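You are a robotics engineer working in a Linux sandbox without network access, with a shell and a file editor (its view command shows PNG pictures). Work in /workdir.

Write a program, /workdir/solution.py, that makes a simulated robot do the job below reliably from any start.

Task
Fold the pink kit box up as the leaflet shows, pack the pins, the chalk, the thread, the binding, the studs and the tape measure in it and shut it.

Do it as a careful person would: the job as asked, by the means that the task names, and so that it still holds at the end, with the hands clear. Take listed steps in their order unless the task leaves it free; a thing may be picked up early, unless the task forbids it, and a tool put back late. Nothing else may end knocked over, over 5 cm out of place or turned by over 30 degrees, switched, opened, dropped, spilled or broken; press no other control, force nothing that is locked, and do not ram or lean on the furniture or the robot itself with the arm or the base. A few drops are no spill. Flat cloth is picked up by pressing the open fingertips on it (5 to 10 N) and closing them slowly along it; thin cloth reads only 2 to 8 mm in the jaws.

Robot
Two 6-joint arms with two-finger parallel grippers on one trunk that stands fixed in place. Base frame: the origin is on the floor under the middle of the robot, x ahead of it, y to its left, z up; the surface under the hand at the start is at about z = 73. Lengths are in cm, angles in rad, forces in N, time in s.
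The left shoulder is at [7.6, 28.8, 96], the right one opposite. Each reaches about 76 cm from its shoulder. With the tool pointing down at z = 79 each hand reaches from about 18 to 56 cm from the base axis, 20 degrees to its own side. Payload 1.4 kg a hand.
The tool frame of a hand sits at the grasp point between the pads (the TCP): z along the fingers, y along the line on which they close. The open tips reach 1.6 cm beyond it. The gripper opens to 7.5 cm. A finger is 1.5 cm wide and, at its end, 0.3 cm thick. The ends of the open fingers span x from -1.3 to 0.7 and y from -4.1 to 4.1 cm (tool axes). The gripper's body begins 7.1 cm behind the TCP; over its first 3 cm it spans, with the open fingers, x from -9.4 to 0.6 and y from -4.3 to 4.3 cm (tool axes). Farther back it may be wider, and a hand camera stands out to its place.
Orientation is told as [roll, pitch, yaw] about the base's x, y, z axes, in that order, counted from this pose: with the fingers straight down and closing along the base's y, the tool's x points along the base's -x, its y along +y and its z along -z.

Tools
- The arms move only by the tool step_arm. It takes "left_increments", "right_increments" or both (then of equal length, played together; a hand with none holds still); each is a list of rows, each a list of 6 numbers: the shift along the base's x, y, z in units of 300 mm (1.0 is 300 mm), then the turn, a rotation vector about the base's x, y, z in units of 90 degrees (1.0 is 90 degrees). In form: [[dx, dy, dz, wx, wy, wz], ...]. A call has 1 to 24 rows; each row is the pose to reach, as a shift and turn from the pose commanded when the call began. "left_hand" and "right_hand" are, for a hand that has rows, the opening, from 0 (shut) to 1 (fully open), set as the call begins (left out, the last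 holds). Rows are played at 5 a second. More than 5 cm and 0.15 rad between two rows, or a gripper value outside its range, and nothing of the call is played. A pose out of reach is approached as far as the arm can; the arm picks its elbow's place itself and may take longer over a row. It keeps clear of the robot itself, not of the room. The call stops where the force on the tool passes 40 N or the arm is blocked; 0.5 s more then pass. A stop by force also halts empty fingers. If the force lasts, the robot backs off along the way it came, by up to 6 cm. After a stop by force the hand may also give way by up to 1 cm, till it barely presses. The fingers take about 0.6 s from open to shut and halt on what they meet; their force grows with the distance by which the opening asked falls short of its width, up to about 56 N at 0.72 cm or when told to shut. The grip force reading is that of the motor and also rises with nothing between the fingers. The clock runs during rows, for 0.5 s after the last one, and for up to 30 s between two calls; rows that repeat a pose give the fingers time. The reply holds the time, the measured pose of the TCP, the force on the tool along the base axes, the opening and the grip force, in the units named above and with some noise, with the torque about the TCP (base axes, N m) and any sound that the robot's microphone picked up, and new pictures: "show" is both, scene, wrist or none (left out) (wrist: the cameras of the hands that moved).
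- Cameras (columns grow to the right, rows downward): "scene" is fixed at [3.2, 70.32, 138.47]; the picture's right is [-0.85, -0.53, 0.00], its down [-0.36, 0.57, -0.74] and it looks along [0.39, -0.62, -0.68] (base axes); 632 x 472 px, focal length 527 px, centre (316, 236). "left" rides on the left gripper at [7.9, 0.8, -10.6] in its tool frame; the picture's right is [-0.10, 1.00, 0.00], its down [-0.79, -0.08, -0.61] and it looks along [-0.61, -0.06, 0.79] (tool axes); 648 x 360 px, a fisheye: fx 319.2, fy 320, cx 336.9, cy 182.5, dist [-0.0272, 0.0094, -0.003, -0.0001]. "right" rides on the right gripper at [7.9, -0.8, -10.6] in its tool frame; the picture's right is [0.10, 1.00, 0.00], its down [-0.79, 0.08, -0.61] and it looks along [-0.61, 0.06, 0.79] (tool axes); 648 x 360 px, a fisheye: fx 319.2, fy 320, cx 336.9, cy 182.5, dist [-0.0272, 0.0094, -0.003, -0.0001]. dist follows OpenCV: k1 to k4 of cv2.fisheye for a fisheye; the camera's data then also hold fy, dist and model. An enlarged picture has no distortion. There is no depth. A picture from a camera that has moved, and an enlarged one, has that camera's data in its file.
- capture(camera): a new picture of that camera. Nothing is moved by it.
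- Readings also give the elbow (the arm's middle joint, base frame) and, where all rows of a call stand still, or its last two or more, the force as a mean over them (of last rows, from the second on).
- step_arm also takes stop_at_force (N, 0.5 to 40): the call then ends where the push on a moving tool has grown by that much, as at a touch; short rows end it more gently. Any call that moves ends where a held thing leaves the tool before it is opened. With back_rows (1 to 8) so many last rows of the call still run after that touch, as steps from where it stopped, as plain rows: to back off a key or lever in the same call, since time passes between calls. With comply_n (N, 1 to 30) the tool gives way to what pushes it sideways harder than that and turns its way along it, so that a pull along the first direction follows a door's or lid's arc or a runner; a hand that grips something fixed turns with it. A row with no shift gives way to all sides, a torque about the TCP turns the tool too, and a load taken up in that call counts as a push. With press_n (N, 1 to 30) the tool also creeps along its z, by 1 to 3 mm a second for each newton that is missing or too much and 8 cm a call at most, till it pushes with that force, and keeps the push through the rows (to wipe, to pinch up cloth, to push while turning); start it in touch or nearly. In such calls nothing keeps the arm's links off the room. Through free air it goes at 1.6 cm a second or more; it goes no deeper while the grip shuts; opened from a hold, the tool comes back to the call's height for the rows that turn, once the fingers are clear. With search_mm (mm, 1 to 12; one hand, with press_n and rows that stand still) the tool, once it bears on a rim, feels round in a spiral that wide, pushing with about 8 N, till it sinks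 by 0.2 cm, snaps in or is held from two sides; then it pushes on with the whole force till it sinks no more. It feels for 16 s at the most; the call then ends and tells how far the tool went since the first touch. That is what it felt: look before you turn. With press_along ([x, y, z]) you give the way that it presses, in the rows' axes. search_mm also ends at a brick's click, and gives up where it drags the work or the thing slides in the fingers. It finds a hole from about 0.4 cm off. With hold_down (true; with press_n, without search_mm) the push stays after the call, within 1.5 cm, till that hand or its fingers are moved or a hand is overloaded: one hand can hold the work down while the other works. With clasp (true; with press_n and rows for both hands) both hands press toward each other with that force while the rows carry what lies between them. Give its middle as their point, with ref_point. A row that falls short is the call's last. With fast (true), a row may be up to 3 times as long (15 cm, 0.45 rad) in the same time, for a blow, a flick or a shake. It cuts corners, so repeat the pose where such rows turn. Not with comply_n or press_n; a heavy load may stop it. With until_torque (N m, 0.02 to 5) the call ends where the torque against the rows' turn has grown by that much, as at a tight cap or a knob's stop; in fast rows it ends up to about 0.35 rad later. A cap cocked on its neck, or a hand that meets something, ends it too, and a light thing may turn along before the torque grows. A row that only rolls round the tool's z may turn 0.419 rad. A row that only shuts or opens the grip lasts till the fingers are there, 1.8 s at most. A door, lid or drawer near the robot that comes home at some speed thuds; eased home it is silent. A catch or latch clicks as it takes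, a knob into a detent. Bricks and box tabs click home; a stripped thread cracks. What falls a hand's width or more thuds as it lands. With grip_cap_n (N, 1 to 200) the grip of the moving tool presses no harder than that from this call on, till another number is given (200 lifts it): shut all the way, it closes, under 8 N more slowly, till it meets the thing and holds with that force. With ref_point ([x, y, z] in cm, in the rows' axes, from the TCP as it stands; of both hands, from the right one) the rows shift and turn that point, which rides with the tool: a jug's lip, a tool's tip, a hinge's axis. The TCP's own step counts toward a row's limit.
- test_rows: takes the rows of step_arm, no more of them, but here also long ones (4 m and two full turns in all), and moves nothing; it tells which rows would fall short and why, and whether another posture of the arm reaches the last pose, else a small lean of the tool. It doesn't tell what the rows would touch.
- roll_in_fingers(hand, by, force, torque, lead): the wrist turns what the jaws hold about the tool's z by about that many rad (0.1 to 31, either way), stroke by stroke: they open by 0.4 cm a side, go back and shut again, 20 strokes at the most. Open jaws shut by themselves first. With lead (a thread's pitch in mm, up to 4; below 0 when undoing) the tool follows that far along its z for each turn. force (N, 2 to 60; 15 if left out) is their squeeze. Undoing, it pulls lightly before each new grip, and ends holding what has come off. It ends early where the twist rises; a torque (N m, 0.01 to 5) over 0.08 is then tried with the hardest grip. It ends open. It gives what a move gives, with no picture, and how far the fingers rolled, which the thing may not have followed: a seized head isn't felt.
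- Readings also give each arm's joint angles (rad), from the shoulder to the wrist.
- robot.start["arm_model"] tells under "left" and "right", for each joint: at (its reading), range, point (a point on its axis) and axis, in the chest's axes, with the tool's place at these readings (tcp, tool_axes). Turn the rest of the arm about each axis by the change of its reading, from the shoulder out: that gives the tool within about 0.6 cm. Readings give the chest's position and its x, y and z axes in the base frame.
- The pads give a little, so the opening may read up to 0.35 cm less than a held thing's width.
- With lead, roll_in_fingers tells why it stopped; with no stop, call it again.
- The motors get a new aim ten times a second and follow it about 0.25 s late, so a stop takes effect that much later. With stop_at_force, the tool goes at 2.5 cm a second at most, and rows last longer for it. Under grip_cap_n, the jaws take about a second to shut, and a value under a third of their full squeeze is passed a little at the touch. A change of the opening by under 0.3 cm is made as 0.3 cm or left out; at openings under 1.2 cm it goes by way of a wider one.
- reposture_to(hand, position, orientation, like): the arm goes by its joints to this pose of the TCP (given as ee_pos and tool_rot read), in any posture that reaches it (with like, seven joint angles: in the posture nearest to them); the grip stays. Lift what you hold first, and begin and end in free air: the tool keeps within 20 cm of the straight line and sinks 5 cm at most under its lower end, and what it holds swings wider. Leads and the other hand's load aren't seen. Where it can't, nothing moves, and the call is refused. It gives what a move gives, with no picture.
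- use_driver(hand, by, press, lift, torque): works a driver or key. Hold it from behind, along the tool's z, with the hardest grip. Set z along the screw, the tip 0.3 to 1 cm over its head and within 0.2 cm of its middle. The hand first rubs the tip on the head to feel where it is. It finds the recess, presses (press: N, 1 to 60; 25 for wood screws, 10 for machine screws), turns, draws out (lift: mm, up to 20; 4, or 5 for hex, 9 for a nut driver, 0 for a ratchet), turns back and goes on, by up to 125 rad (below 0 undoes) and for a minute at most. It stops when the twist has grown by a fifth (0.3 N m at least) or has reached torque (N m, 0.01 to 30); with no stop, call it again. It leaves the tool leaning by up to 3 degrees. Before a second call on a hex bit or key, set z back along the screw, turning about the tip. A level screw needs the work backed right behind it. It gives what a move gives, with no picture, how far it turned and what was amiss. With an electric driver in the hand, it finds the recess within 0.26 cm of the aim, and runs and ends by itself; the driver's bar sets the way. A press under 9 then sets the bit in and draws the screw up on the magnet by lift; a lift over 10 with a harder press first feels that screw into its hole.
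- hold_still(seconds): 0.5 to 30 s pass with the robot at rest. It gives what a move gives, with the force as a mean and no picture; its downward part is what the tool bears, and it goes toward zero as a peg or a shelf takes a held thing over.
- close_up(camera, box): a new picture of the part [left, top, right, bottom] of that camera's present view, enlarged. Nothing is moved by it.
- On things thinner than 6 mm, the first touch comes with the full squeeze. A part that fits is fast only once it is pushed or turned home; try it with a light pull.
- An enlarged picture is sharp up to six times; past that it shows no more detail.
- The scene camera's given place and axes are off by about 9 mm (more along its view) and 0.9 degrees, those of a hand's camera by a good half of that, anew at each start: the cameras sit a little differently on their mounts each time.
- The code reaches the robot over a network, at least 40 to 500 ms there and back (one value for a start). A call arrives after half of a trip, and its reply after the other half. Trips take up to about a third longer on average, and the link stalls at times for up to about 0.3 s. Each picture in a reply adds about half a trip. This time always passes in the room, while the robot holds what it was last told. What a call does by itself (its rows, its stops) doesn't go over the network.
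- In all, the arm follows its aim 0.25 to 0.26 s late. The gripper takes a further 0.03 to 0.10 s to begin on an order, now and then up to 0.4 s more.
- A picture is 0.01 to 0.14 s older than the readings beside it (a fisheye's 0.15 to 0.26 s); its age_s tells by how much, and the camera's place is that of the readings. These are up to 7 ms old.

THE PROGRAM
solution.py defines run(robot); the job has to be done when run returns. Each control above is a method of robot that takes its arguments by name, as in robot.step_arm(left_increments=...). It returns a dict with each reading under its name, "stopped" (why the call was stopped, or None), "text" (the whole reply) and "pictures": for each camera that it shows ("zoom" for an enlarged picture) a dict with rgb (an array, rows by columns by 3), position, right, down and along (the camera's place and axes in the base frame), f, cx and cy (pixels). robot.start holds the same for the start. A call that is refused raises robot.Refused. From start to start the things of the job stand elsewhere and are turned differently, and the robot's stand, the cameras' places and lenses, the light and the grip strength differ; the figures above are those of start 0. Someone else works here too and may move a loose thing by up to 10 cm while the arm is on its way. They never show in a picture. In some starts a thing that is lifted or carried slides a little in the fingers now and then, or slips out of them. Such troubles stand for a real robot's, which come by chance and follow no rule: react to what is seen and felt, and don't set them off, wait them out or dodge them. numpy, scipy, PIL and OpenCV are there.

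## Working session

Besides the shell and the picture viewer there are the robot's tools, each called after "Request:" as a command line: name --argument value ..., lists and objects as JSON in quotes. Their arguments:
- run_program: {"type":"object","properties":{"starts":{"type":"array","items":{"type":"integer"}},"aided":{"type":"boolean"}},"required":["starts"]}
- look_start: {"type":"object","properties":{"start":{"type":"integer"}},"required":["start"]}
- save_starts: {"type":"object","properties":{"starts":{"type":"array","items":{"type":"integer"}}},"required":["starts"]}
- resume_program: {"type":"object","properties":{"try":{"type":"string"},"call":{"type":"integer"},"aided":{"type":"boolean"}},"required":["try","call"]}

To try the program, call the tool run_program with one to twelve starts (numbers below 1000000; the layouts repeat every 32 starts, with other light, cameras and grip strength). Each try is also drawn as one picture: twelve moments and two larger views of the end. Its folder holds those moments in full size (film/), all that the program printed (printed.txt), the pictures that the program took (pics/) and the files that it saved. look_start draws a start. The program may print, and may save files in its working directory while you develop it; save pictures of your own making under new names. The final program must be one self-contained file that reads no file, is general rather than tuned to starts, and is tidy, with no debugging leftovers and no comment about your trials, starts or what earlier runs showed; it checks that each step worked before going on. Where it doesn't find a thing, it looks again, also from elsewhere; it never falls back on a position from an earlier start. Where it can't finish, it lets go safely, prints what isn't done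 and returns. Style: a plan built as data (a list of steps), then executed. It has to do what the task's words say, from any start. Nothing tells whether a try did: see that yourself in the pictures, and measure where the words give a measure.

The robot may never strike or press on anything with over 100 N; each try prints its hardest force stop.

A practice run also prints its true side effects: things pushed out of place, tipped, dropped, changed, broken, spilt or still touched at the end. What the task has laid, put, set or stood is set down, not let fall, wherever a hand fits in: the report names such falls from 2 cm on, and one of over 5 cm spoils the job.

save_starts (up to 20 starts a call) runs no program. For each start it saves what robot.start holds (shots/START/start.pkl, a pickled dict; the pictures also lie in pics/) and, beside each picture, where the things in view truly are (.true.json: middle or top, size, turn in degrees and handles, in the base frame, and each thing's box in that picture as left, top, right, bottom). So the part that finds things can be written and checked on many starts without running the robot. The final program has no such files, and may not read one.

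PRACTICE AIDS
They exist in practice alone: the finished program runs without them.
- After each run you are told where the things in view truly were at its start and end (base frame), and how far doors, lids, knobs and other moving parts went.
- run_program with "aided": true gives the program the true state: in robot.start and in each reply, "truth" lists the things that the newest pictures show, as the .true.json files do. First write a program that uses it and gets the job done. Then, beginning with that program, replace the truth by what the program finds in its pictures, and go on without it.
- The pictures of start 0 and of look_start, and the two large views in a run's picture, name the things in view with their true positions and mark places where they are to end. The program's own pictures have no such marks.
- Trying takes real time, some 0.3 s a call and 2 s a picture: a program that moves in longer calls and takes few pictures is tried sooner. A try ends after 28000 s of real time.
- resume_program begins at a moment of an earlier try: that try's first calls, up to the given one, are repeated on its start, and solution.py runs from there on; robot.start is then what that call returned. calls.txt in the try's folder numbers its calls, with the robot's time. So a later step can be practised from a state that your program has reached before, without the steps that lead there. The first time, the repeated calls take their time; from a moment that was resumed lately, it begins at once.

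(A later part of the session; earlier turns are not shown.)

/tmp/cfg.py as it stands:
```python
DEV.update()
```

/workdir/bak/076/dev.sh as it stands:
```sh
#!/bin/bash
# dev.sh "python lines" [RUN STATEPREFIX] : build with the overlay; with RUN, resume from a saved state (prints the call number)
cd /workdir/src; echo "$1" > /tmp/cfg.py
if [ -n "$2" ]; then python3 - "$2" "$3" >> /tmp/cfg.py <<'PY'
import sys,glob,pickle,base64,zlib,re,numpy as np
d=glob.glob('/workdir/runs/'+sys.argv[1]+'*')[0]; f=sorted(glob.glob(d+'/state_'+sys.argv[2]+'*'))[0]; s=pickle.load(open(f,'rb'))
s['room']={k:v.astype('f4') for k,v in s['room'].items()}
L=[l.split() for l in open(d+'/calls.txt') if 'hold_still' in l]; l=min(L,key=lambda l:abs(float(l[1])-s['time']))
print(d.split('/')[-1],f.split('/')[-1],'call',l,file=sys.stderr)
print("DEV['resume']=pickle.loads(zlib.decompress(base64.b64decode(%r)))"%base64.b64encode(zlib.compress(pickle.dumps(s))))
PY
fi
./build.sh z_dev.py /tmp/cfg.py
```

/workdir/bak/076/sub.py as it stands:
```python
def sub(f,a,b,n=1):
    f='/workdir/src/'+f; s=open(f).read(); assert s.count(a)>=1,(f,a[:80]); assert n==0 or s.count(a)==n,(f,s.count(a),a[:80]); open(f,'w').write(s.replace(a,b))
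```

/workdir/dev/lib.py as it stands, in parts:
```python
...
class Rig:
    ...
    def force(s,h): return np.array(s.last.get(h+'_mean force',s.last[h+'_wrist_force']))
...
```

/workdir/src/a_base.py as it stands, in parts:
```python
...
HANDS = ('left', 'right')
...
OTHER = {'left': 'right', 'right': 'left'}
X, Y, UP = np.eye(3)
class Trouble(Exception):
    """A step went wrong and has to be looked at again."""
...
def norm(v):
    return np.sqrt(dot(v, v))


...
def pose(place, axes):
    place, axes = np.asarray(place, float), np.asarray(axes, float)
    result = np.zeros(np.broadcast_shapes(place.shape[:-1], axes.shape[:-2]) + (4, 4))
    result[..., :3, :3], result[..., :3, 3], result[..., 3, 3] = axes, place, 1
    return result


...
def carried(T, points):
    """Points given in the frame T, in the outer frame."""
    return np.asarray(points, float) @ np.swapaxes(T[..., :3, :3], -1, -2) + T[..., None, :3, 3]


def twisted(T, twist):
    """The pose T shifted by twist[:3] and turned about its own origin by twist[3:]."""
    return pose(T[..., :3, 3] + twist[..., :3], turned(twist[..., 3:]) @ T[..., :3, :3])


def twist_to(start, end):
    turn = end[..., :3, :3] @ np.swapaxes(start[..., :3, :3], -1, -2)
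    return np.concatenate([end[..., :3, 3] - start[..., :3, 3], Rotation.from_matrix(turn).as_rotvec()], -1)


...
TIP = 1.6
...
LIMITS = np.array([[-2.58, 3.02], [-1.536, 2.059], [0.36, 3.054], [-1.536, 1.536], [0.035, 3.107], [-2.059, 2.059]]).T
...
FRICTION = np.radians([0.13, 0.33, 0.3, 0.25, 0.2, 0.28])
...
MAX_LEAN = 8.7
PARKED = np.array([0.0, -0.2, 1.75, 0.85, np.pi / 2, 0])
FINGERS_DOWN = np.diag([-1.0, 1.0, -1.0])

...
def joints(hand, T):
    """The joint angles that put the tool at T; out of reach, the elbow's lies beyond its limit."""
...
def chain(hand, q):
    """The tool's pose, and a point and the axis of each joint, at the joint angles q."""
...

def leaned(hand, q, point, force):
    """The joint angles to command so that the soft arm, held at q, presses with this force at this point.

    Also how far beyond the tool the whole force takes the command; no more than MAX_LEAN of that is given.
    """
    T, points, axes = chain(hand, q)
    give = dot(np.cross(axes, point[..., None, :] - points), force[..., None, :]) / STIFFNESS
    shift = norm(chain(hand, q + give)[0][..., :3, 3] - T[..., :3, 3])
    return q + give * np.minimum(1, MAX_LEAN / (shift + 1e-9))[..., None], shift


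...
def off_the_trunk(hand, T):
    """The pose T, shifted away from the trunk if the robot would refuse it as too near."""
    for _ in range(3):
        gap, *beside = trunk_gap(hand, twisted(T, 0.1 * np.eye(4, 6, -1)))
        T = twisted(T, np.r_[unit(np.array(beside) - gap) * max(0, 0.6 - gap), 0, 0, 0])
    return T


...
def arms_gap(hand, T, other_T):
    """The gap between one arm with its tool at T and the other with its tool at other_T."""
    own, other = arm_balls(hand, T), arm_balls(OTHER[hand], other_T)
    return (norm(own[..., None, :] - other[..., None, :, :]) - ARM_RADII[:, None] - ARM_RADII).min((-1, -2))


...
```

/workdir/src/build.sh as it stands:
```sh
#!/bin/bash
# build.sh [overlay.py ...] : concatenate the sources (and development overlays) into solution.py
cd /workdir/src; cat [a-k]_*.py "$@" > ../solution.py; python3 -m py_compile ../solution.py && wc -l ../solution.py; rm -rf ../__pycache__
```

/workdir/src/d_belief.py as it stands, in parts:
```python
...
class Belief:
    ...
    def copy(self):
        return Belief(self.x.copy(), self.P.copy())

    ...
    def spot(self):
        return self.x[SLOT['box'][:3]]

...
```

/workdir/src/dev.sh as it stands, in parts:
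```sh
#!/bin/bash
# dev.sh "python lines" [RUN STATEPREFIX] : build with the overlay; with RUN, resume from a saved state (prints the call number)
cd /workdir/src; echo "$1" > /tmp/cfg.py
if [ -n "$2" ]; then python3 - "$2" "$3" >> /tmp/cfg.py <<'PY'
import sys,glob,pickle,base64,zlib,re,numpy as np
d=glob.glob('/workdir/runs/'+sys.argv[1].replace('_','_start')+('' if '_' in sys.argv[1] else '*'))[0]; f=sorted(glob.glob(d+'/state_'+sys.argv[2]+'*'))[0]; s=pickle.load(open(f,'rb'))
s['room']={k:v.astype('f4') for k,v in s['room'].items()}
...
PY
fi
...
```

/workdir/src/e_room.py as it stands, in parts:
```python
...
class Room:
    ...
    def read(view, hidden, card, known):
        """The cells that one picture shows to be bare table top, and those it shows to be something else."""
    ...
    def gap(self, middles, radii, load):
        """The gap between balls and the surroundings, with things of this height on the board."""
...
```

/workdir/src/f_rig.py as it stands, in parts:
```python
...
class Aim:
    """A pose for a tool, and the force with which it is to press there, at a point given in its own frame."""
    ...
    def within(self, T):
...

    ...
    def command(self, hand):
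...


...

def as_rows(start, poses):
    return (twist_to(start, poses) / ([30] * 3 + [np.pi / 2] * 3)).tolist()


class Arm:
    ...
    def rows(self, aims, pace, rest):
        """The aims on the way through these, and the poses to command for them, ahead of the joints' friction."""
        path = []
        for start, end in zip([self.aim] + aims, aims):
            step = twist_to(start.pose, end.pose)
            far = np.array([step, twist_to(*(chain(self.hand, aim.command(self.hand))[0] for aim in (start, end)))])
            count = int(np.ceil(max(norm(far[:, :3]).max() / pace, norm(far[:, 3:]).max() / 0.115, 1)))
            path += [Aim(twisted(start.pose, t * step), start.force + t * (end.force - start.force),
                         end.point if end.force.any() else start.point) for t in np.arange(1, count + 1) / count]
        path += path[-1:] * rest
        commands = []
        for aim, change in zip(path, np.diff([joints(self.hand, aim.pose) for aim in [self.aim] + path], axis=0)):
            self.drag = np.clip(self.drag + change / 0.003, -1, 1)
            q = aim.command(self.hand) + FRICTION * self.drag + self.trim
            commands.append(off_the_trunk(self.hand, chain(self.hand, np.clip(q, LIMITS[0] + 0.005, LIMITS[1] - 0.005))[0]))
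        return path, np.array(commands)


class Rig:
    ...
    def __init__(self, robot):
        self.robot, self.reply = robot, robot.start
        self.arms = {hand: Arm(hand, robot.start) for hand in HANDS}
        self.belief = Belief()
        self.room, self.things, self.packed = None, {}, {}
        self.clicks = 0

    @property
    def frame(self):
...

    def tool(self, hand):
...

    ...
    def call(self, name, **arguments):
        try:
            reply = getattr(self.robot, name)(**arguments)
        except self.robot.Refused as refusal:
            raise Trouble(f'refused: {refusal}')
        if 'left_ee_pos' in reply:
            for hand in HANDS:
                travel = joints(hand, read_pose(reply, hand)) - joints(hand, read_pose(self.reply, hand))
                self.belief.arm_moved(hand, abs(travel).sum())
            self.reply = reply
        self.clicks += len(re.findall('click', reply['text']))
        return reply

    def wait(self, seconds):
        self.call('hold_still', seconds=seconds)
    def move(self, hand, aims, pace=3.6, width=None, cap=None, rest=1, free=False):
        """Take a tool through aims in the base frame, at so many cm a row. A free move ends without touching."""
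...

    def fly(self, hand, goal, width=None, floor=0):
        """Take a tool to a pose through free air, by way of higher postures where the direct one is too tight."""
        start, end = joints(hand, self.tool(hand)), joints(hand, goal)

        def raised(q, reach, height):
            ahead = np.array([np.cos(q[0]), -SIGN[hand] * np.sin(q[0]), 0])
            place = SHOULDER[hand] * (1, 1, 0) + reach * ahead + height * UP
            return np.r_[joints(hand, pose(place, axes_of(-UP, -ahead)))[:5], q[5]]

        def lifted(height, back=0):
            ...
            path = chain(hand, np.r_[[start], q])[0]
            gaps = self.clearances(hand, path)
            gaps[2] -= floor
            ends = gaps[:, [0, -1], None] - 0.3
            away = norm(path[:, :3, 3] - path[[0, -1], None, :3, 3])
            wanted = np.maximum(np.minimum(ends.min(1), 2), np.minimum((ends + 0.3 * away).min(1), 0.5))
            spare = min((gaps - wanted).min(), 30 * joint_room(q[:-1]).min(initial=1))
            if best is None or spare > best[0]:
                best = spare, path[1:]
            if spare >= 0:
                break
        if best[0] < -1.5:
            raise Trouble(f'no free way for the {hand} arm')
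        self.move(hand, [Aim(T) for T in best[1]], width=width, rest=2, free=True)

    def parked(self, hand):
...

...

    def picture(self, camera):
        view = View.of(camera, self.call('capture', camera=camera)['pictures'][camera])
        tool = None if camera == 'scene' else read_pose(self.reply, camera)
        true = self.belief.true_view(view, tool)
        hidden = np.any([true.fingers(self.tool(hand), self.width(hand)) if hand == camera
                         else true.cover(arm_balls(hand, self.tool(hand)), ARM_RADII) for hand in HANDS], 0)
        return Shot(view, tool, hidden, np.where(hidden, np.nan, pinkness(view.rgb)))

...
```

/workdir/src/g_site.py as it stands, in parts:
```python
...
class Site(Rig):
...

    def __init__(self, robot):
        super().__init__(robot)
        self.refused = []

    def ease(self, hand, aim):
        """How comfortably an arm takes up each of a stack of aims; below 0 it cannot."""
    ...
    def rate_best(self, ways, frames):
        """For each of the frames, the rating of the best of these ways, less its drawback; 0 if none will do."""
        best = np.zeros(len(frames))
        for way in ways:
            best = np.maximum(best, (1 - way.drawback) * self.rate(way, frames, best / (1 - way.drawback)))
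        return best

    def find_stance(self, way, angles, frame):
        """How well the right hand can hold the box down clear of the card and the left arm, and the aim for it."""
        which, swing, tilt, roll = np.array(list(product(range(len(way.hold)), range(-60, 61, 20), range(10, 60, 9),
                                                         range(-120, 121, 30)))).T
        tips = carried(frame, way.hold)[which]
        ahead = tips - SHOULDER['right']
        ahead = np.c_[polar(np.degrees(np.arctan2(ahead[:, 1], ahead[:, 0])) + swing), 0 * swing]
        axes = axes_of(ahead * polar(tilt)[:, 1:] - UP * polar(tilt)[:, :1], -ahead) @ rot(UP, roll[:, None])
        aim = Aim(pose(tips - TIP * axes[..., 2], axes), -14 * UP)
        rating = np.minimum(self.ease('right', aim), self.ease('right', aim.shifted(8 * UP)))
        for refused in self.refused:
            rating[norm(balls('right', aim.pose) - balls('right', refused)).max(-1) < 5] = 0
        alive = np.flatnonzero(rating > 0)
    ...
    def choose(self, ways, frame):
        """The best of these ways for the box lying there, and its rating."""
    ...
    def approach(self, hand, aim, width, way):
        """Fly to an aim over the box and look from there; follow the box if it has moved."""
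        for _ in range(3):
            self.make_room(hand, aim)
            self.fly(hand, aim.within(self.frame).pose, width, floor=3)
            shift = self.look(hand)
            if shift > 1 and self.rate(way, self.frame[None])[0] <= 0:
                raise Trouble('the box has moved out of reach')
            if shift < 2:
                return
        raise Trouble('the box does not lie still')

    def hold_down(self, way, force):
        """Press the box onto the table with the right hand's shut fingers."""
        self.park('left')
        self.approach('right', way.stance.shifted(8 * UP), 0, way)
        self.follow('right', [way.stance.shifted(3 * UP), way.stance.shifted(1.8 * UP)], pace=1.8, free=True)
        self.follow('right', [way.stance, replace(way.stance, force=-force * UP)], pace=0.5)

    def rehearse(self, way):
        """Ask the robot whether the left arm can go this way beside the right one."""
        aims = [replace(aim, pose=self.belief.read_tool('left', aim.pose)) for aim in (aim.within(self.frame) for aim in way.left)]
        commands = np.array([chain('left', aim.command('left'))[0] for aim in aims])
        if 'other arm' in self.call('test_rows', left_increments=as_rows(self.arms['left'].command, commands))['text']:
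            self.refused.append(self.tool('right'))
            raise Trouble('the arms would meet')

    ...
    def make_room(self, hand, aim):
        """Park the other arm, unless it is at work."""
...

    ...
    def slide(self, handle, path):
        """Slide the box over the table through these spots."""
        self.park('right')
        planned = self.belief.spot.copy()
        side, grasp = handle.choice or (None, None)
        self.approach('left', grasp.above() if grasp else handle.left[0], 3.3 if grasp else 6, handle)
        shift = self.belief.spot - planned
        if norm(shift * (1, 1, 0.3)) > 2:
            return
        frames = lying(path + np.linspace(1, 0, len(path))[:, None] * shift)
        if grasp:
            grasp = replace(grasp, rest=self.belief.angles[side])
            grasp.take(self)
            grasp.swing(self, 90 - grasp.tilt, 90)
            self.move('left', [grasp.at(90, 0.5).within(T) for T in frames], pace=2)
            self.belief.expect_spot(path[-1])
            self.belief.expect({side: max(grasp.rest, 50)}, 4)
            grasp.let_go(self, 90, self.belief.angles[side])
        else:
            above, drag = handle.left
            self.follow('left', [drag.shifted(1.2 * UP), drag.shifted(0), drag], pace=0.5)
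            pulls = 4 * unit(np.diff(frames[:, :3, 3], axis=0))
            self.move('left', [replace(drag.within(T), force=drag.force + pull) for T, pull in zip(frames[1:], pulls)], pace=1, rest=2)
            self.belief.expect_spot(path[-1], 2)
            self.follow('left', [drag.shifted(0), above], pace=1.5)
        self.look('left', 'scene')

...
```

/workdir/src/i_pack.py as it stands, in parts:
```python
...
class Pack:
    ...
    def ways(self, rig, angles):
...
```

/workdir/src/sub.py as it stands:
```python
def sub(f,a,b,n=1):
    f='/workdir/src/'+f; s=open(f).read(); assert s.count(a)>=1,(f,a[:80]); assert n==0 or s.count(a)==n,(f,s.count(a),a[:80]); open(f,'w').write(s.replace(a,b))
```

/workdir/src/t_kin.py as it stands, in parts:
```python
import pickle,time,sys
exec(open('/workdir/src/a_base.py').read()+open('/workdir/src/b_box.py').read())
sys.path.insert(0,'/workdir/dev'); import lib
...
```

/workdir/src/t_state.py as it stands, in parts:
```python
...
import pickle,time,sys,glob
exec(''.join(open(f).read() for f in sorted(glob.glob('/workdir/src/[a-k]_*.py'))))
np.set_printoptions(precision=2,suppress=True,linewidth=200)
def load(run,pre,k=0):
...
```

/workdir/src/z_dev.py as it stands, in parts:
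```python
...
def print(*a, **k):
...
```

```bash
cd /workdir; ./det 079_39 -t 2 0 | head -30; echo ----; ./det 079_40 -s;  ./det 079_40 880 2000; cat /tmp/plan.txt | tail -n +5 | cut -c1-250
```

```text
696 see r 0.91 (41,27,176) e[-0. 0.8 0.6]
707 see l 0.98 (41,27,176) e[0. 0.8 0.6]
--
764 see lrs 0.97 (41,27,175) e[0.1 0.6 0.3] fw=90/90 wt=80/80 iw=100/99
767 == 9 turning in the left back ear (1, 148) 1.5
While turning in the left back ear: no free way for the left arm
--
832 see r 1.00 (41,27,176) e[0.1 0.6 0.5]
846 see l 0.97 (41,27,175) e[0.1 0.5 0.4]
856 STOP None ['left hand out of reach, approached as far as the arm can: row 7 (row 7: the arm would meet the other arm; short by 0.5 cm and 0.122 rad)']
While turning in the left back ear: the arm fell short
858 STOP None ['left hand out of reach, approached as far as the arm can: row 1 (row 1: the arm would meet the other arm; short by 0.3 cm and 0.035 rad)']
--
933 see r 1.00 (41,27,176) e[0. 0.6 0.6] lbe=5/5
946 see l 0.97 (41,27,176) e[0. 0.5 0.6]
955 STOP None ['left hand out of reach, approached as far as the arm can: row 5 (row 5: the arm would meet the other arm; short by 0.4 cm and 0.105 rad)']
While turning in the left back ear: the arm fell short
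957 STOP None ['left hand out of reach, approached as far as the arm can: row 1 (row 1: the arm would meet the other arm; short by 0.4 cm and 0.017 rad)']
--
1025 see r 1.00 (41,27,176) e[0. 0.6 0.5]
1038 see l 0.93 (41,27,175) e[0. 0.5 0.4]
1047 STOP None ['left hand out of reach, approached as far as the arm can: row 3 (row 3: the arm would meet the other arm; short by 0.3 cm and 0.07 rad)']
While turning in the left back ear: the arm fell short
--
1119 see r 1.00 (40,27,175) e[0.1 0.6 0.4]
1132 see l 0.97 (41,27,175) e[0.1 0.5 0.2]
1141 STOP None ['left hand out of reach, approached as far as the arm can: row 3 (row 3: the arm would meet the other arm; short by 0.2 cm and 0.052 rad)']
While turning in the left back ear: the arm fell short
--
1210 see r 0.99 (40,26,175) e[0.1 0.6 1. ]
----
113 slide None [36.9 25.3 16.5] [36.9 13.3 16.5]; 133 0 lifting left side 0.8; 158 slide None [37. 17.2 14.2] [51. 29.2 14.2]; 182 slide ('left side', 0) [48.2 25.7 18.7] [46.2 25.7 -23.3]; 213 slide ('left side', 0) [48.7 25. -22. ] [32.7 29. -106. ]; 248 1 folding left side 2.0; 293 2 lifting right side 2.0; 317 3 folding right side 1.6; 366 4 turning in left front ear (1, 148) 1.1; 426 slide ('right side', 0) [32.4 27.5 -103.6] [38.4 27.5 -181.6]; 458 5 turning in right front ear (-1, 155) 2.0; 521 6 lifting inner wall 2.0; 549 6 lifting inner wall 2.0; 571 7 raising front wall 1.8; 624 8 locking inner wall 1.8; 688 9 turning in left back ear (1, 148) 1.2; 750 10 turning in right back ear (-1, 155) 2.0; 811 slide ('right side', -10) [38.7 27.9 -181.4] [56.7 47.9 -241.4]; 846 11 lifting left wing 1.9; 871 12 folding left wing 2.0; 924 13 lifting right wing 2.0; 948 13 lifting right wing 2.0; 971 14 folding right wing 2.0; While folding right wing: stopped in row 19 (left hand): arm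 was blocked; 1026 14 folding right wing 1.3; 1073 14 folding right wing 1.5; 
922 see ls 0.97 (57,47,119) e[0.6 0.4 0.7] lw=94/94
924 == 13 lifting the right wing ([10.2, 22.0], 1, 0) 2.0
928 see l 0.93 (57,47,119) e[0.5 0.4 0.8]
946 see l 0.99 (57,47,119) e[0.4 0.4 0.6] rw=14/14
948 == 13 lifting the right wing ([10.2, 22.0], 1, 0) 2.0
951 see l 0.96 (57,47,119) e[0.4 0.4 0.6] wt=84/79?
969 see l 0.97 (57,48,118) e[0.4 0.4 0.4] rw=30/32
971 == 14 folding the right wing ([10.2, 23.3], 1, 0) 2.0
975 see l 0.97 (57,48,119) e[0.3 0.4 0.6] ls=90/89?
987 STOP stopped in row 19 (left hand): the arm was blocked []
While folding the right wing: stopped in row 19 (left hand): the arm was blocked
1023 see ll 0.92 MENDED (59,46,124) e[0.5 0.8 0.9] rw=79/78
1026 == 14 folding the right wing ([10.2, 23.3], 1, -10) 1.3
1030 see l 0.98 (59,46,124) e[0.5 0.6 0.6]
1071 see ls 0.96 (59,45,122) e[0.7 0.3 0.5] rw=86/85
1073 == 14 folding the right wing ([10.2, 23.3], 1, -10) 1.5
1075 see l 1.00 (59,45,123) e[0.6 0.4 0.5]
1116 see ls 0.98 (59,44,122) e[0.6 0.3 -0.4]
Not done: folding the right wing, lifting the lid flap, folding the lid flap, packing the pins, packing the chalk, packing the thread, packing the binding, packing the studs, packing the tap
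cpu 85
30 [ 32.5  20.8 -18.2]: >drag(40,29,-18) Pr0.9 >drag(44,27,-18) >(34,27,-108) Fo Pr Fo Ea >(42,29,-168) Ea Pr Ra0.9 Ro0.9 Ea Ea >(62,29,78) Pr Fo Pr Fo >(36,5,6) Pr Fo Pa Pa Pa Pa Pa Pa >(30,9,-0) Cr Sh 7 legs 42 s
31 [ 34.1  14.7 -63.3]: Pr0.7 >(34,31,-93) Fo Pr Fo >(36,29,171) Ea Ea Pr Ra Ro0.8 Ea >(54,13,45) Ea Pr >(58,13,63) Fo Pr Fo >(36,5,9) Pr Fo Pa Pa Pa Pa Pa Pa >(30,11,3) Cr Sh 6 legs 51 s
0 [  34.8   25.3 -102.7]: Pr Fo Pr Fo >(39,25,179) Ea Ea Pr Ra Ro0.7 Ea Ea >(57,49,119) Pr Fo Pr Fo >(33,1,5) Pr Fo Pa Pa Pa Pa Pa Pa >(33,11,5) Cr Sh 4 legs 49 s
1 [ 34.2   8.  -21. ]: >drag(42,30,-21) Pr1.0 >drag(44,30,-21) >(32,28,-105) Fo Pr Fo Ea >(38,32,177) Ea Pr Ra0.7 >(40,28,171) >(34,32,-159) Ro0.9 >(34,34,-165) Ea Ea >(56,52,123) Pr Fo Pr Fo >(32,2,-3) Pr Fo Pa Pa Pa Pa Pa Pa >(30,10,3) Cr Sh 10 leg
3 [ 36.3  22.3 -50. ]: Pr0.8 >(32,30,-98) Fo Pr Fo Ea0.7 >(52,22,-158) Ea Pr >(36,34,-152) Ra0.4 Ro0.4 >(40,38,-158) Ea Ea >(58,42,112) Pr Fo Pr Fo >(34,16,10) Pr Fo Pa Pa Pa Pa Pa Pa >(32,16,10) Cr0.5 Sh0.5 7 legs 71 s
5 [ 32.8  27.1 -19.3]: >drag(41,31,-19) Pr1.0 >drag(45,33,-19) >(33,29,-97) Fo Pr Fo >(39,27,-175) Ea Ea Pr Ra Ro0.7 Ea Ea >(57,49,119) Pr Fo Pr Fo >(33,9,5) Pr Fo Pa Pa Pa Pa Pa Pa Cr0.7 Sh 6 legs 41 s
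6 [ 33.6  21.  -93. ]: Pr Fo Pr >(36,29,-105) Fo Ea0.9 >(38,29,177) Ea Pr Ra Ro0.7 Ea Ea >(62,27,75) Pr Fo Pr Fo Pr0.7 Fo >(34,7,39) Pa Pa Pa Pa Pa Pa >(34,13,9) Cr Sh 5 legs 40 s
7 [ 29.7   8.9 -70.9]: >drag(34,31,-71) Pr Fo Pr Fo >(38,27,-179) Ea Ea Pr Ra Ro0.7 Ea Ea >(58,45,115) Pr Fo Pr Fo >(34,7,7) Pr Fo Pa Pa Pa Pa Pa Pa >(30,9,1) Cr Sh 5 legs 27 s
8 [36.7 25.5 16.4]: >drag(37,9,16) Pr >drag(51,37,16) >(33,29,-98) Fo Pr Fo Ea0.8 >(43,23,-176) Ea Pr Ra Ro0.7 Ea1.0 Ea >(59,43,112) Pr Fo Pr Fo >(33,1,4) Pr Fo Pa Pa Pa Pa Pa Pa >(31,11,4) Cr Sh 7 legs 51 s
9 [ 37.8  16.1 -76. ]: Pr Fo >(38,26,-112) Pr Fo Ea >(42,26,-172) Ea Pr Ra Ro0.8 Ea Ea >(62,20,68) Pr Fo Pr0.8 Fo >(38,2,8) Pr Fo Pa Pa Pa Pa Pa Pa >(34,12,8) Cr Sh 5 legs 32 s
10 [ 42.5  18.8 -74.6]: Pr Fo >(36,27,-111) Pr Fo Ea >(38,33,-177) Ea Pr >(34,31,-171) Ra Ro0.6 Ea Ea >(62,33,81) Pr Fo Pr1.0 Fo >(50,33,51) Pr Fo Pa Pa Pa Pa >(32,15,9) Pa Pa Cr0.7 Sh0.7 6 legs 41 s
11 [ 41.1  18.9 -90.1]: Pr Fo Pr0.9 >(39,27,-120) Fo Ea >(37,33,180) Ea Pr Ra0.6 Ro0.3 Ea Ea >(59,39,108) Pr Fo Pr Fo >(33,11,6) Pr Fo Pa Pa Pa Pa Pa Pa >(29,9,-0) Cr Sh 5 legs 44 s
12 [44.6 22.8 11.1]: Pr0.9 >(37,25,71) Fo Pr Fo >(39,27,179) Ea Ea Pr Ra >(35,33,-157) Ro0.9 >(35,33,-169) Ea Ea >(63,29,77) Pr Fo Pr0.9 Fo >(37,5,-1) Pr Fo Pa Pa Pa Pa Pa Pa >(33,11,5) Cr Sh 7 legs 51 s
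13 [53.4 20.6 25.9]: >drag(35,13,26) Pr >drag(51,35,26) >(33,31,-94) Fo Pr Fo >(35,25,170) Ea Ea Pr Ra Ro0.8 Ea >(51,13,44) Ea Pr >(61,21,68) Fo Pr0.8 Fo Pr0.8 Fo >(37,3,44) Pa Pa Pa Pa Pa Pa >(33,13,8) Cr Sh 8 legs 46 s
14 [ 37.3  20.3 -60.5]: Pr >(33,30,-96) Fo Pr Fo >(37,26,180) Ea Ea Pr Ra >(41,16,174) Ro0.7 Ea1.0 Ea >(61,22,72) Pr Fo Pr Fo >(37,-2,-0) Pr Fo Pa Pa Pa Pa Pa Pa >(29,8,-0) Cr Sh 6 legs 44 s
15 [ 42.4  10.8 -33.1]: >drag(40,23,-33) Pr1.0 >drag(44,23,-33) >(32,29,-99) Fo Pr Fo Ea0.7 >(42,25,-171) Ea Pr Ra Ro0.8 Ea0.8 Ea >(60,15,63) Pr Fo Pr1.0 Fo >(36,-1,-9) Pr Fo Pa Pa Pa Pa Pa Pa >(34,13,9) Cr Sh 7 legs 33 s
16 [ 36.4  13.7 -97.6]: Pr Fo Pr >(40,22,-122) Fo Ea >(40,28,-170) Ea Pr Ra Ro0.8 Ea1.0 Ea >(62,28,76) Pr Fo Pr Fo >(36,-0,4) Pr Fo Pa Pa Pa Pa Pa Pa >(34,14,10) Cr Sh 5 legs 34 s
17 [39.8 14.  56.3]: Pr Fo Pr >(42,18,56) Fo >(38,26,176) Ea Ea Pr Ra >(34,34,-160) Ro0.8 Ea Ea >(56,54,128) Pr Fo Pr1.0 Fo0.8 Pr0.7 Fo >(34,6,38) Pa Pa Pa Pa Pa Pa >(30,10,2) Cr Sh 6 legs 36 s
18 [ 42.4  14.7 -88.5]: Pr Fo >(40,25,-118) Pr Fo Ea >(42,29,-166) Ea Pr Ra0.9 Ro0.9 Ea0.9 Ea >(62,31,80) Pr Fo Pr Fo >(36,5,2) Pr Fo Pa Pa Pa Pa Pa Pa >(36,13,8) Cr0.9 Sh0.9 5 legs 24 s
19 [47.1 24.2 41.9]: Pr0.8 Fo0.8 >(41,26,-24) >(33,30,-108) Pr Fo Ea >(39,22,-12) Ea0.3 Pr >(33,34,-162) Ra1.0 Ro0.8 Ea Ea >(53,58,132) Pr Fo Pr Fo >(33,12,6) Pr Fo Pa Pa Pa Pa Pa Pa Cr Sh 6 legs 31 s
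20 [ 40.3  11.7 -82.1]: Pr Fo >(40,24,-118) Pr Fo Ea >(42,30,-166) Ea Pr Ra0.8 Ro0.8 Ea1.0 Ea >(62,26,74) Pr Fo Pr0.9 Fo >(44,12,20) Pr Fo Pa Pa Pa Pa Pa Pa >(30,10,2) Cr Sh 5 legs 34 s
21 [43.8 19.2 28.2]: Pr0.7 >(38,25,70) Fo Pr Fo >(38,27,178) Ea Ea Pr Ra >(42,27,-170) Ro0.8 Ea1.0 Ea >(56,53,124) Pr Fo Pr Fo >(34,1,4) Pr Fo Pa Pa Pa Pa Pa Pa >(32,11,4) Cr Sh 6 legs 42 s
22 [ 52.4  23.9 -15. ]: >drag(42,34,-15) Pr1.0 >drag(46,34,-15) >(34,28,-105) Fo Pr Fo Ea >(36,34,177) Ea Pr >(34,32,-165) Ra Ro0.7 Ea Ea >(62,32,81) Pr Fo Pr Fo >(46,16,27) Pr Fo Pa Pa Pa Pa Pa Pa >(30,10,3) Cr Sh 8 legs 50 s
23 [ 36.9  19.6 -67. ]: Pr Fo0.9 >(37,28,-109) Pr Fo Ea >(39,28,-175) Ea Pr Ra Ro0.7 Ea Ea >(59,44,113) Pr Fo Pr Fo >(33,2,5) Pr Fo Pa Pa Pa Pa Pa Pa >(31,12,5) Cr Sh 5 legs 36 s
24 [ 45.9  26.2 -21.6]: Pr0.6 >(34,28,-100) Fo Pr Fo >(36,28,170) Ea Ea Pr Ra Ro0.8 Ea >(52,10,38) Ea Pr0.9 >(62,20,68) Fo Pr0.9 Fo >(36,4,8) Pr Fo Pa Pa Pa Pa Pa Pa >(30,10,2) Cr Sh 6 legs 42 s
26 [38.8 23.4 46.8]: Pr >(37,25,71) Fo Pr Fo >(37,31,179) Ea Ea Pr Ra0.9 Ro0.6 Ea Ea >(59,43,113) Pr Fo Pr Fo >(33,9,-1) Pr Fo Pa Pa Pa Pa Pa Pa >(33,11,5) Cr Sh 5 legs 35 s
27 [38.8 17.9  8.2]: >drag(41,22,8) Pr1.0 >drag(51,26,8) >(35,28,-106) Fo Pr Fo Ea >(43,22,-172) Ea Pr Ra Ro0.9 >(33,4,-52) Ea0.5 Ea0.8 >(61,20,68) Pr Fo Pr Fo >(39,2,8) Pr Fo Pa Pa Pa Pa Pa Pa >(31,10,2) Cr Sh 8 legs 56 s
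28 [ 31.8   7.1 -86. ]: Pr >(34,29,-98) Fo Pr Fo Ea0.8 >(38,27,178) Ea Pr Ra >(42,27,-170) Ro0.8 Ea1.0 Ea >(58,41,112) Pr Fo Pr Fo >(32,3,-2) Pr Fo Pa Pa Pa Pa Pa Pa >(32,11,4) Cr Sh 6 legs 32 s
```

```bash
cd /workdir; ./det 079_38 -t 1 0 | head; ./det 079_37 1780 2100; cat > /tmp/x.py <<'EOF'
exec(open('/workdir/src/t_state.py').read())
for run,pre,k in (('079_39','09',0),('079_37','09',0),('079_38','05',0),('079_38','09',0),('079_41','09',0),('079_40','09',0),('079_35','09',-1),('079_41','10',-1),('079_41','04',-1),('079_41','07',-1),('079_41','08',-1)):
    rig,plan=load(run,pre,k); st=plan[int(pre)]; r,way=rig.choose(st.ways(rig,rig.belief.angles),rig.frame)
    a=replace(way.stance,force=-14*UP).within(rig.frame); P=np.array([a.pose,chain('right',a.command('right'))[0]])
    print(run,st,round(r,1),rig.belief.spot.round(),'tip',carried(way.stance.pose,[TIP*UP])[0].round(),'gaps',np.array([arms_gap('right',P,rig.frame@l.pose).min() for l in way.left]).round(1))
EOF
python3 /tmp/x.py
```

```text
464 see l 0.67 (40,21,-16) e[0.5 0.4 0.9]
502 STOP None ['right hand out of reach, approached as far as the arm can: row 7 (row 7: the arm would meet the other arm; short by 0.5 cm and 0.0 rad)']
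While turning in the right front ear: the arm fell short
503 STOP None ['left hand out of reach, approached as far as the arm can: row 1 (row 1: the arm would meet the other arm; short by 1.2 cm and 0.017 rad)']
--
740 see l 0.89 (38,31,-178) e[0.3 0.4 0.6]
--
808 see l 0.91 (39,31,-179) e[0.4 0.3 1.1]
While turning in the left back ear: the arms would meet
1830 see llrr 0.74 !bw13/32 !lbe5/11 (35,14,11) e[1.1 0.4 0.9] bw=52/46? l=31/38
1838 == 24 shutting the lid ([0, 0], 1, 0) 0.9
1842 see r 0.94 (35,14,11) e[1.2 0.5 0.7]
1863 see rs 0.89 (35,14,11) e[1.1 0.5 0.7] bw=91/85 l=63/67
While shutting the lid: refused: row 1 steps farther than a row can; nothing moved
1930 see llrr 0.85 MENDED !bw19/40 !lbe2/11 (35,14,11) e[1.3 0.5 0.6] bw=52/46 l=31/38 lf=52/50 lw=74/94
1942 == 24 shutting the lid ([0, 0], 1, 0) 0.9
1947 see r 0.91 (35,14,10) e[1.4 0.5 0.4]
1968 see rs 0.96 (35,14,10) e[1.3 0.5 0.3] bw=89/86 l=64/67 lw=75/93
2023 see rls 0.99 (35,15,14) e[1.4 0.6 -0.5] l=89/95 lf=86/85 lw=75/92
The box is folded, packed and shut.
cpu 129
079_39 turning in the left back ear 1.1 [  41.   27. -185.] tip [ 0. 26.  0.] gaps [7.  5.6 5.6 6.1 6.  7.7]
079_37 turning in the left back ear 0.5 [  42.   30. -172.] tip [ 0. 26.  0.] gaps [6.8 5.1 5.1 5.8 5.8 7.5]Traceback (most recent call last):
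  File "/tmp/x.py", line 4, in <module>
    a=replace(way.stance,force=-14*UP).within(rig.frame); P=np.array([a.pose,chain('right',a.command('right'))[0]])
              ^^^^^^^^^^
AttributeError: 'NoneType' object has no attribute 'stance'
```

```bash
cd /workdir; sed -n '/^767/,/^832/p' runs/079_start39/detail.txt | cut -c1-150; awk '$2>760 && $2<835' runs/079_start39/calls.txt | cut -c1-140 | head -20; ./det 079_38 425 620; cat dev/t5.py | head -60
```

```text
767 == 9 turning in the left back ear (1, 148) 1.5
While turning in the left back ear: no free way for the left arm
826 see llrr 0.93 (41,27,175) e[0.  0.5 0.3]
829 == 9 turning in the left back ear (1, 148) 1.4
832 see r 1.00 (41,27,176) e[0.1 0.6 0.5]
268 760.5 s step_arm
269 763.5 s step_arm
270 763.9 s capture
271 764.4 s capture
272 764.9 s capture
273 766.8 s hold_still
274 768.7 s step_arm
275 770.3 s step_arm
276 776.1 s step_arm
277 777.5 s step_arm
278 780.6 s step_arm
279 786.5 s step_arm
280 788.3 s step_arm
281 788.7 s capture
282 794.6 s step_arm
283 800.1 s step_arm
284 800.5 s capture
285 806.4 s step_arm
286 807.9 s step_arm
287 813.6 s step_arm
435 see ls 0.92 (40,21,-16) e[0.5 0.5 1. ]
437 == 5 turning in the right front ear (1, 148) 1.1
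449 see r 0.92 (40,21,-16) e[0.5 0.5 1.1]
464 see l 0.67 (40,21,-16) e[0.5 0.4 0.9]
502 STOP None ['right hand out of reach, approached as far as the arm can: row 7 (row 7: the arm would meet the other arm; short by 0.5 cm and 0.0 rad)']
While turning in the right front ear: the arm fell short
503 STOP None ['left hand out of reach, approached as far as the arm can: row 1 (row 1: the arm would meet the other arm; short by 1.2 cm and 0.017 rad)']
568 see llrr 0.83 MENDED !bw6/14 !l6/13 (40,21,-16) e[0.6 0.5 0.9] rfe=87/86
574 == 6 lifting the inner wall ([-3.5, -13.6], -1, 0) 2.0
585 see l 0.88 (40,21,-16) e[0.6 0.5 0.9]
604 see l 0.89 (40,21,-16) e[0.5 0.3 0.7] iw=13/11
606 == 6 lifting the inner wall ([-3.5, -13.6], -1, 0) 2.0
608 see l 0.83 (40,21,-16) e[0.5 0.4 0.6]
exec(open('/workdir/dev/lib.py').read())
from scipy.optimize import least_squares
S=pickle.load(open('/workdir/runs/045_start28/samples.pkl','rb')); D=[]
for ps,R,pr,Rr,t in S:
    m=re.search(r'left hand would fall short: row ([\d, ]+) \(row (\d+): ([^;]*); short by ([\d.]+)',t)
    if 'right hand would fall' in t: continue
    if not m: D.append((ps[-1],R,pr,Rr,0)); continue
    k=int(m.group(2))
    if 'other arm' in m.group(3) and k>1: D+=[(ps[k-2],R,pr,Rr,0),(ps[k-1],R,pr,Rr,1)]
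L=np.array([d[4] for d in D]); print(len(D),L.sum())
def body(h,p,R):
    J=chain(h,ik(h,p,R))[2]; return np.r_[balls(h,p,R),np.linspace(J[2],J[3],7),np.linspace(J[3],J[4],3)[1:2]]
A=np.array([body('left',d[0],d[1]) for d in D]); B=np.array([body('right',d[2],d[3]) for d in D])
M=np.linalg.norm(A[:,:,None]-B[:,None],axis=-1)
r0=np.r_[SPH[:,3],np.full(8,3.6)]
def dist(r): return (M-r[:,None]-r).min((1,2))
for r in(r0,):
    d=dist(r)
    for l in(0,1): print(l,np.percentile(d[L==l],[0,1,2,10,25,50,75,90,98,99,100]))
def res(r):
    d=dist(r); return np.r_[np.where(L==1,2*np.maximum(d+.1,0),np.minimum(d-.1,0)),.7*(r-r0)]
r=least_squares(res,r0).x; d=dist(r); print(r0);print(r)
for l in(0,1): print(l,np.percentile(d[L==l],[0,1,2,10,25,50,75,90,98,99,100]))
print('----')
def pts(h,p,R):
    J=chain(h,ik(h,p,R))[2]
    return np.r_[[p-R[:,2]*s for s in(0,4,8,12,16)],[p-R[:,2]*s-4.35*R[:,0] for s in(4,8,12,16.65)],[p-R[:,2]*12+8*R[:,0]],np.linspace(J[2],J[3],7),np.linspace(J[3],J[4],3)[1:2]]
A=np.array([pts('left',d[0],d[1]) for d in D]); B=np.array([pts('right',d[2],d[3]) for d in D]); M=np.linalg.norm(A[:,:,None]-B[:,None],axis=-1)
m=L==1
sd=M[m].std(0); mn=np.percentile(M[m],2,axis=0)
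print(np.round(mn,1))
r0=np.full(A.shape[1],3.5)
def res(r):
    d=dist(r); return np.r_[np.where(L==1,np.maximum(d+.1,0),np.minimum(d-.1,0)),.1*(r-r0)]
r=least_squares(res,r0).x; d=dist(r); print(r)
for l in(0,1): print(l,np.percentile(d[L==l],[0,1,2,10,25,50,75,90,98,99,100]))
print([s[-1][:230] for s in S[:6]])
```

```bash
cd /workdir; cat > /tmp/x.py <<'EOF'
src=open('/workdir/src/t_state.py').read().replace("exec(''.join(open(f).read() for f in sorted(glob.glob('/workdir/src/[a-k]_*.py'))))","exec(''.join(open(f).read() for f in sorted(glob.glob('/workdir/src/[a-k]_*.py'))).replace('''        for left in way.left:\\n''','''        global R0,G,W\\n        R0=rating.copy(); G=np.full(len(rating),99.); W=np.c_[which,swing,tilt,roll]\\n        for left in way.left:\\n''').replace('''            rating[alive] = np.minimum(rating[alive], (gaps''','''            G[alive]=np.minimum(G[alive],gaps)\\n            rating[alive] = np.minimum(rating[alive], (gaps''').replace('''        return rating[best], Aim(poses''','''        global B; B=best\\n        return rating[best], Aim(poses'''))")
exec(src)
for run,pre,k in (('079_39','09',0),('079_37','09',0),('079_38','05',-1),('079_38','09',0),('079_41','09',0),('079_40','09',0),('079_35','09',-1),('079_41','10',-1),('079_41','04',-1),('079_41','05',-1),('079_41','07',-1),('079_41','08',-1),('079_35','08',-1)):
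    rig,plan=load(run,pre,k); st=plan[int(pre)]; r,way=rig.choose(st.ways(rig,rig.belief.angles),rig.frame)
    if way is None: print(run,st,'none'); continue
    rig.find_stance(way,rig.belief.angles,rig.frame); o=f'{run} {st} {rig.belief.spot.round()} {r:.1f} chosen {W[B]} gap {G[B]:.1f} |'
    for lo in (1,.6,.3):
        i=np.argmax(np.where(R0>lo,G,-9)); o+=f' {W[i]} {G[i]:.1f}'
    print(o)
EOF
python3 /tmp/x.py
```

```text
079_39 turning in the left back ear [  41.   27. -185.] 1.1 chosen [  1 -60  10  30] gap 5.6 | [  2  20  46 -60] 13.5 [  2  20  46 -60] 13.5 [  2  20  55 -60] 14.7
079_37 turning in the left back ear [  42.   30. -172.] 0.5 chosen [  1 -40  10  30] gap 5.1 | [  2   0  37 -90] 11.7 [  2   0  46 -90] 12.9 [  2   0  46 -90] 12.9
079_38 turning in the right front ear [ 40.  21. -16.] 0.8 chosen [  8 -40  37  30] gap 3.1 | [  8  40  37 -30] -1.1 [  8 -40  37  30] 3.1 [  8 -40  37  30] 3.1
079_38 turning in the left back ear [  38.   31. -179.] 1.4 chosen [  1 -60  10  30] gap 5.4 | [  2  40  46 -60] 13.6 [  2  20  46 -90] 14.5 [  2  40  55 -60] 14.7
079_41 turning in the left back ear [  39.   31. -175.] 0.9 chosen [  1 -60  10  30] gap 4.7 | [  2   0  28 120] 13.7 [  2   0  37 120] 14.8 [  2   0  37 120] 14.8
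079_40 turning in the left back ear [  39.   28. -181.] 0.9 chosen [  1 -60  10  30] gap 5.5 | [  2  20  37 -90] 13.4 [  2  20  46 -90] 14.7 [  2  40  55 -60] 14.9
079_35 turning in the left back ear [  33.   42. -157.] 1.4 chosen [  2 -60  10  30] gap 9.7 | [  2   0  37 -90] 11.4 [   2  -20   37 -120] 11.8 [  2  20  37 -90] 13.0
079_41 turning in the right back ear [  38.   31. -176.] 1.2 chosen [  3 -20  10 -60] gap 4.3 | [ 3 40 46 90] 12.8 [ 3 40 46 90] 12.8 [ 3 40 46 90] 12.8
079_41 turning in the left front ear [  38.   25. -185.] 1.4 chosen [  0 -60  10   0] gap 4.5 | [  4  40  37 -60] 16.1 [  4  40  46 -60] 17.2 [  4  20  46 -60] 17.4
079_41 turning in the right front ear [  37.   25. -185.] 1.5 chosen [ 0 20 10 90] gap 4.5 | [ 7 20 37 90] 16.1 [ 7 20 46 90] 16.4 [  7  40  37 120] 17.0
079_41 raising the front wall [  38.   31. -175.] 0.9 chosen [  4  20  28 120] gap 3.7 | [ 4 20 37  0] 1.5 [  4  20  28 120] 3.7 [ 4 40 46 90] 4.0
079_41 locking the inner wall [  39.   31. -175.] 0.6 chosen [  4  20  28 120] gap 2.7 | [ 4 20 37  0] 1.9 [  4  20  28 120] 2.7 [  4  20  28 120] 2.7
079_35 locking the inner wall [  31.   36. -157.] 0.4 chosen [ 4 20 37 90] gap 2.2 | [   0  -60   10 -120] 99.0 [   0  -60   10 -120] 99.0 [ 4 20 37 90] 2.2
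```

```bash
cd /workdir/src; cat > /tmp/ed.py <<'EOF'
exec(open('/workdir/src/sub.py').read())
sub('g_site.py','''        for left in way.left:
            alive = np.flatnonzero(rating > 0)
            pressing = chain('right', replace(aim, pose=aim.pose[alive]).command('right'))[0]
            gaps = arms_gap('right', np.array([aim.pose[alive], pressing]), frame @ left.pose).min(0)
            rating[alive] = np.minimum(rating[alive], (gaps - 1.5) / 2)
        best = np.argmax(np.minimum(rating, 1.3) - tilt / 200 - 0.03 * which)
''','''        gap = np.where(rating > 0, 9.0, 0)
        for left in way.left:
            alive = np.flatnonzero(gap > 1.5)
            pressing = chain('right', replace(aim, pose=aim.pose[alive]).command('right'))[0]
            gap[alive] = np.minimum(gap[alive], arms_gap('right', np.array([aim.pose[alive], pressing]), frame @ left.pose).min(0))
        rating = np.minimum(rating, (gap - 1.5) / 2)
        best = np.argmax(np.minimum(rating, 1.3) + gap / 8 - tilt / 200 - 0.03 * which - 9 * (rating <= 0))
''')
sub('g_site.py','''    def __init__(self, robot):
        super().__init__(robot)
        self.refused = []

''','')
sub('f_rig.py','''        self.clicks = 0
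''','''        self.clicks, self.refused = 0, []
''')
sub('f_rig.py','''        self.clicks += len(re.findall('click', reply['text']))
''','''        self.clicks += len(re.findall('click', reply['text']))
        if 'other arm' in reply['text']:
            self.refused.append(self.tool('right'))
''')
sub('g_site.py','''            self.refused.append(self.tool('right'))
''','')
sub('f_rig.py','''        commands = []
        for aim, change in zip(path, np.diff([joints(self.hand, aim.pose) for aim in [self.aim] + path], axis=0)):
            self.drag = np.clip(self.drag + change / 0.003, -1, 1)
            q = aim.command(self.hand) + FRICTION * self.drag + self.trim
            commands.append(off_the_trunk(self.hand, chain(self.hand, np.clip(q, LIMITS[0] + 0.005, LIMITS[1] - 0.005))[0]))
        return path, np.array(commands)
''','''        aims, commands = [], [self.command]
        for aim, change in zip(path, np.diff([joints(self.hand, aim.pose) for aim in [self.aim] + path], axis=0)):
            self.drag = np.clip(self.drag + change / 0.003, -1, 1)
            q = np.clip(aim.command(self.hand) + FRICTION * self.drag + self.trim, LIMITS[0] + 0.005, LIMITS[1] - 0.005)
            step = twist_to(commands[-1], off_the_trunk(self.hand, chain(self.hand, q)[0]))
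            shares = spaced(norm(step[:3]) / 4.8, norm(step[3:]) / 0.145)
            aims += [aim] * len(shares)
            commands += list(twisted(commands[-1], np.outer(shares, step)))
        return aims, np.array(commands[1:])
''')
sub('f_rig.py','''            count = int(np.ceil(max(norm(far[:, :3]).max() / pace, norm(far[:, 3:]).max() / 0.115, 1)))
            path += [Aim(twisted(start.pose, t * step), start.force + t * (end.force - start.force),
                         end.point if end.force.any() else start.point) for t in np.arange(1, count + 1) / count]
''','''            point = end.point if end.force.any() else start.point
            path += [Aim(twisted(start.pose, t * step), start.force + t * (end.force - start.force), point)
                     for t in spaced(norm(far[:, :3]).max() / pace, norm(far[:, 3:]).max() / 0.115)]
''')
sub('f_rig.py','''def as_rows(start, poses):''','''def spaced(*counts):
    """Even shares up to 1, at least as many as each of these counts."""
    count = np.ceil(max(1, *counts))
    return np.arange(1, count + 1) / count


def as_rows(start, poses):''')
sub('f_rig.py','''        if best[0] < -1.5:
            raise Trouble(f'no free way for the {hand} arm')
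        self.move(hand, [Aim(T) for T in best[1]], width=width, rest=2, free=True)
''','''        return best

    def fly(self, hand, goal, width=None, floor=0):
        """Take a tool to a pose through free air; if the other arm is in the way and not at work, park that first."""
        spare, path = self.flight(hand, goal, floor)
        if spare < 0 and not self.parked(OTHER[hand]) and not self.arms[OTHER[hand]].working:
            other_spare, other_path = self.flight(OTHER[hand], chain(OTHER[hand], PARKED)[0], 0)
            if other_spare > max(spare, -1.5):
                self.move(OTHER[hand], other_path, rest=2, free=True)
                spare, path = self.flight(hand, goal, floor)
        if spare < -1.5:
            raise Trouble(f'no free way for the {hand} arm')
        self.move(hand, path, width=width, rest=2, free=True)
''')
sub('f_rig.py','''    def fly(self, hand, goal, width=None, floor=0):
        """Take a tool to a pose through free air, by way of higher postures where the direct one is too tight."""''','''    def flight(self, hand, goal, floor):
        """The room to spare and the aims for a way through free air, by higher postures where the direct one is too tight."""''')
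sub('f_rig.py','''                best = spare, path[1:]
''','''                best = spare, [Aim(T) for T in path[1:]]
''')
EOF
python3 /tmp/ed.py; grep -n "aim.force.any\|make_room" *.py | grep -v "^t_\|^z_"; ./det 2>/dev/null; cd ..; ./det 079_37 1660 1830
```

```text
g_site.py:134:        if aim.force.any():
g_site.py:208:            self.make_room(hand, aim)
g_site.py:234:    def make_room(self, hand, aim):
g_site.py:236:        if not self.arms[OTHER[hand]].aim.force.any():
1660 see l 0.95 (35,15,11) e[1.2 0.5 0.3]
1693 see ls 0.94 (35,15,11) e[1.1 0.3 0.9] bw=22/0?
1730 see rs 0.92 (35,15,11) e[1.1 0.4 0.9] bw=44/0? l=12/11
1732 == 24 shutting the lid ([0, 0], 1, 0) 0.8
1739 see r 0.97 (35,15,11) e[1.2 0.4 0.6]
1760 see rs 0.94 (35,15,11) e[1.1 0.3 0.7] bw=92/90 l=59/60 lbe=88/90
While shutting the lid: refused: row 1 steps farther than a row can; nothing moved
1830 see llrr 0.74 !bw13/32 !lbe5/11 (35,14,11) e[1.1 0.4 0.9] bw=52/46? l=31/38
```

```bash
cd /workdir/src; cat > /tmp/ed.py <<'EOF'
exec(open('/workdir/src/sub.py').read())
s=open('/workdir/src/f_rig.py').read(); a=s.index('    def fly('); b=s.index('    def picture')
s=s[:a]+'''    def fly(self, hand, goal, width=None, floor=0):
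        spare, path = self.flight(hand, goal, floor)
        if spare < -1.5:
            raise Trouble(f'no free way for the {hand} arm')
        self.move(hand, path, width=width, rest=2, free=True)

    def parked(self, hand):
        return norm(twist_to(self.tool(hand), PARKED[hand])[:3]) < 5

    def park(self, hand):
        """Take an arm out of the way, after the other one if that is idle and hinders it."""
        if self.parked(hand):
            return
        if not self.parked(OTHER[hand]) and not self.arms[OTHER[hand]].aim.force.any():
            own, other = (self.flight(arm, PARKED[arm], 0)[0] for arm in (hand, OTHER[hand]))
            if own < min(0, other):
                self.fly(OTHER[hand], PARKED[OTHER[hand]])
        self.fly(hand, PARKED[hand])

'''+s[b:]; open('/workdir/src/f_rig.py','w').write(s)
sub('a_base.py','''PARKED = np.array([0.0, -0.2, 1.75, 0.85, np.pi / 2, 0])
''','')
sub('a_base.py','''def leaned(hand''','''PARKED = {hand: chain(hand, np.array([0.0, -0.2, 1.75, 0.85, np.pi / 2, 0]))[0] for hand in HANDS}


def leaned(hand''')
sub('g_site.py','''    def make_room(self, hand, aim):
        """Park the other arm, unless it is at work."""
        if not self.arms[OTHER[hand]].aim.force.any():
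            self.park(OTHER[hand])

''','')
sub('g_site.py','''        for _ in range(3):
            self.make_room(hand, aim)
''','''        if not self.arms[OTHER[hand]].aim.force.any():
            self.park(OTHER[hand])
        for _ in range(3):
''')
sub('g_site.py','''        self.park('left')
        self.approach('right', way.stance''','''        self.approach('right', way.stance''')
sub('g_site.py','''        self.park('right')
        planned =''','''        planned =''')
EOF
python3 /tmp/ed.py; cd ..; src/dev.sh "DEV.update(stop=15,once=1,trace=[14],only=('wing','lid'),zooms=50)" 079_40 14_097; ls runs/079_start40/state_14*
```

```text
2413 ../solution.py
runs/079_start40/state_14_0970.6.pkl
runs/079_start40/state_14_1026.3.pkl
runs/079_start40/state_14_1073.3.pkl079_start40 state_14_0970.6.pkl call ['385', '970.6', 's', 'hold_still']
```

```bash
cd /workdir; src/dev.sh "DEV.update(stop=15,once=1,only=('wing','lid'))
def sw(self, rig, start, end):
    for a in np.linspace(start,end,10):
        try: rig.follow('left',[self.at(a,5)])
        finally: peek(rig,f'{a:.0f} {np.round(rig.reply[\"left_joint angles\"],2)*100} {joints(\"left\",rig.arms[\"left\"].command).round(2)*100}','left',cams=('scene','left'))
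        if a>125: zoom(rig,f'{a:.0f}',60)
    raise Stop
Grasp.swing=sw" 079_40 14_097
```

```text
2420 ../solution.py079_start40 state_14_0970.6.pkl call ['385', '970.6', 's', 'hold_still']
```

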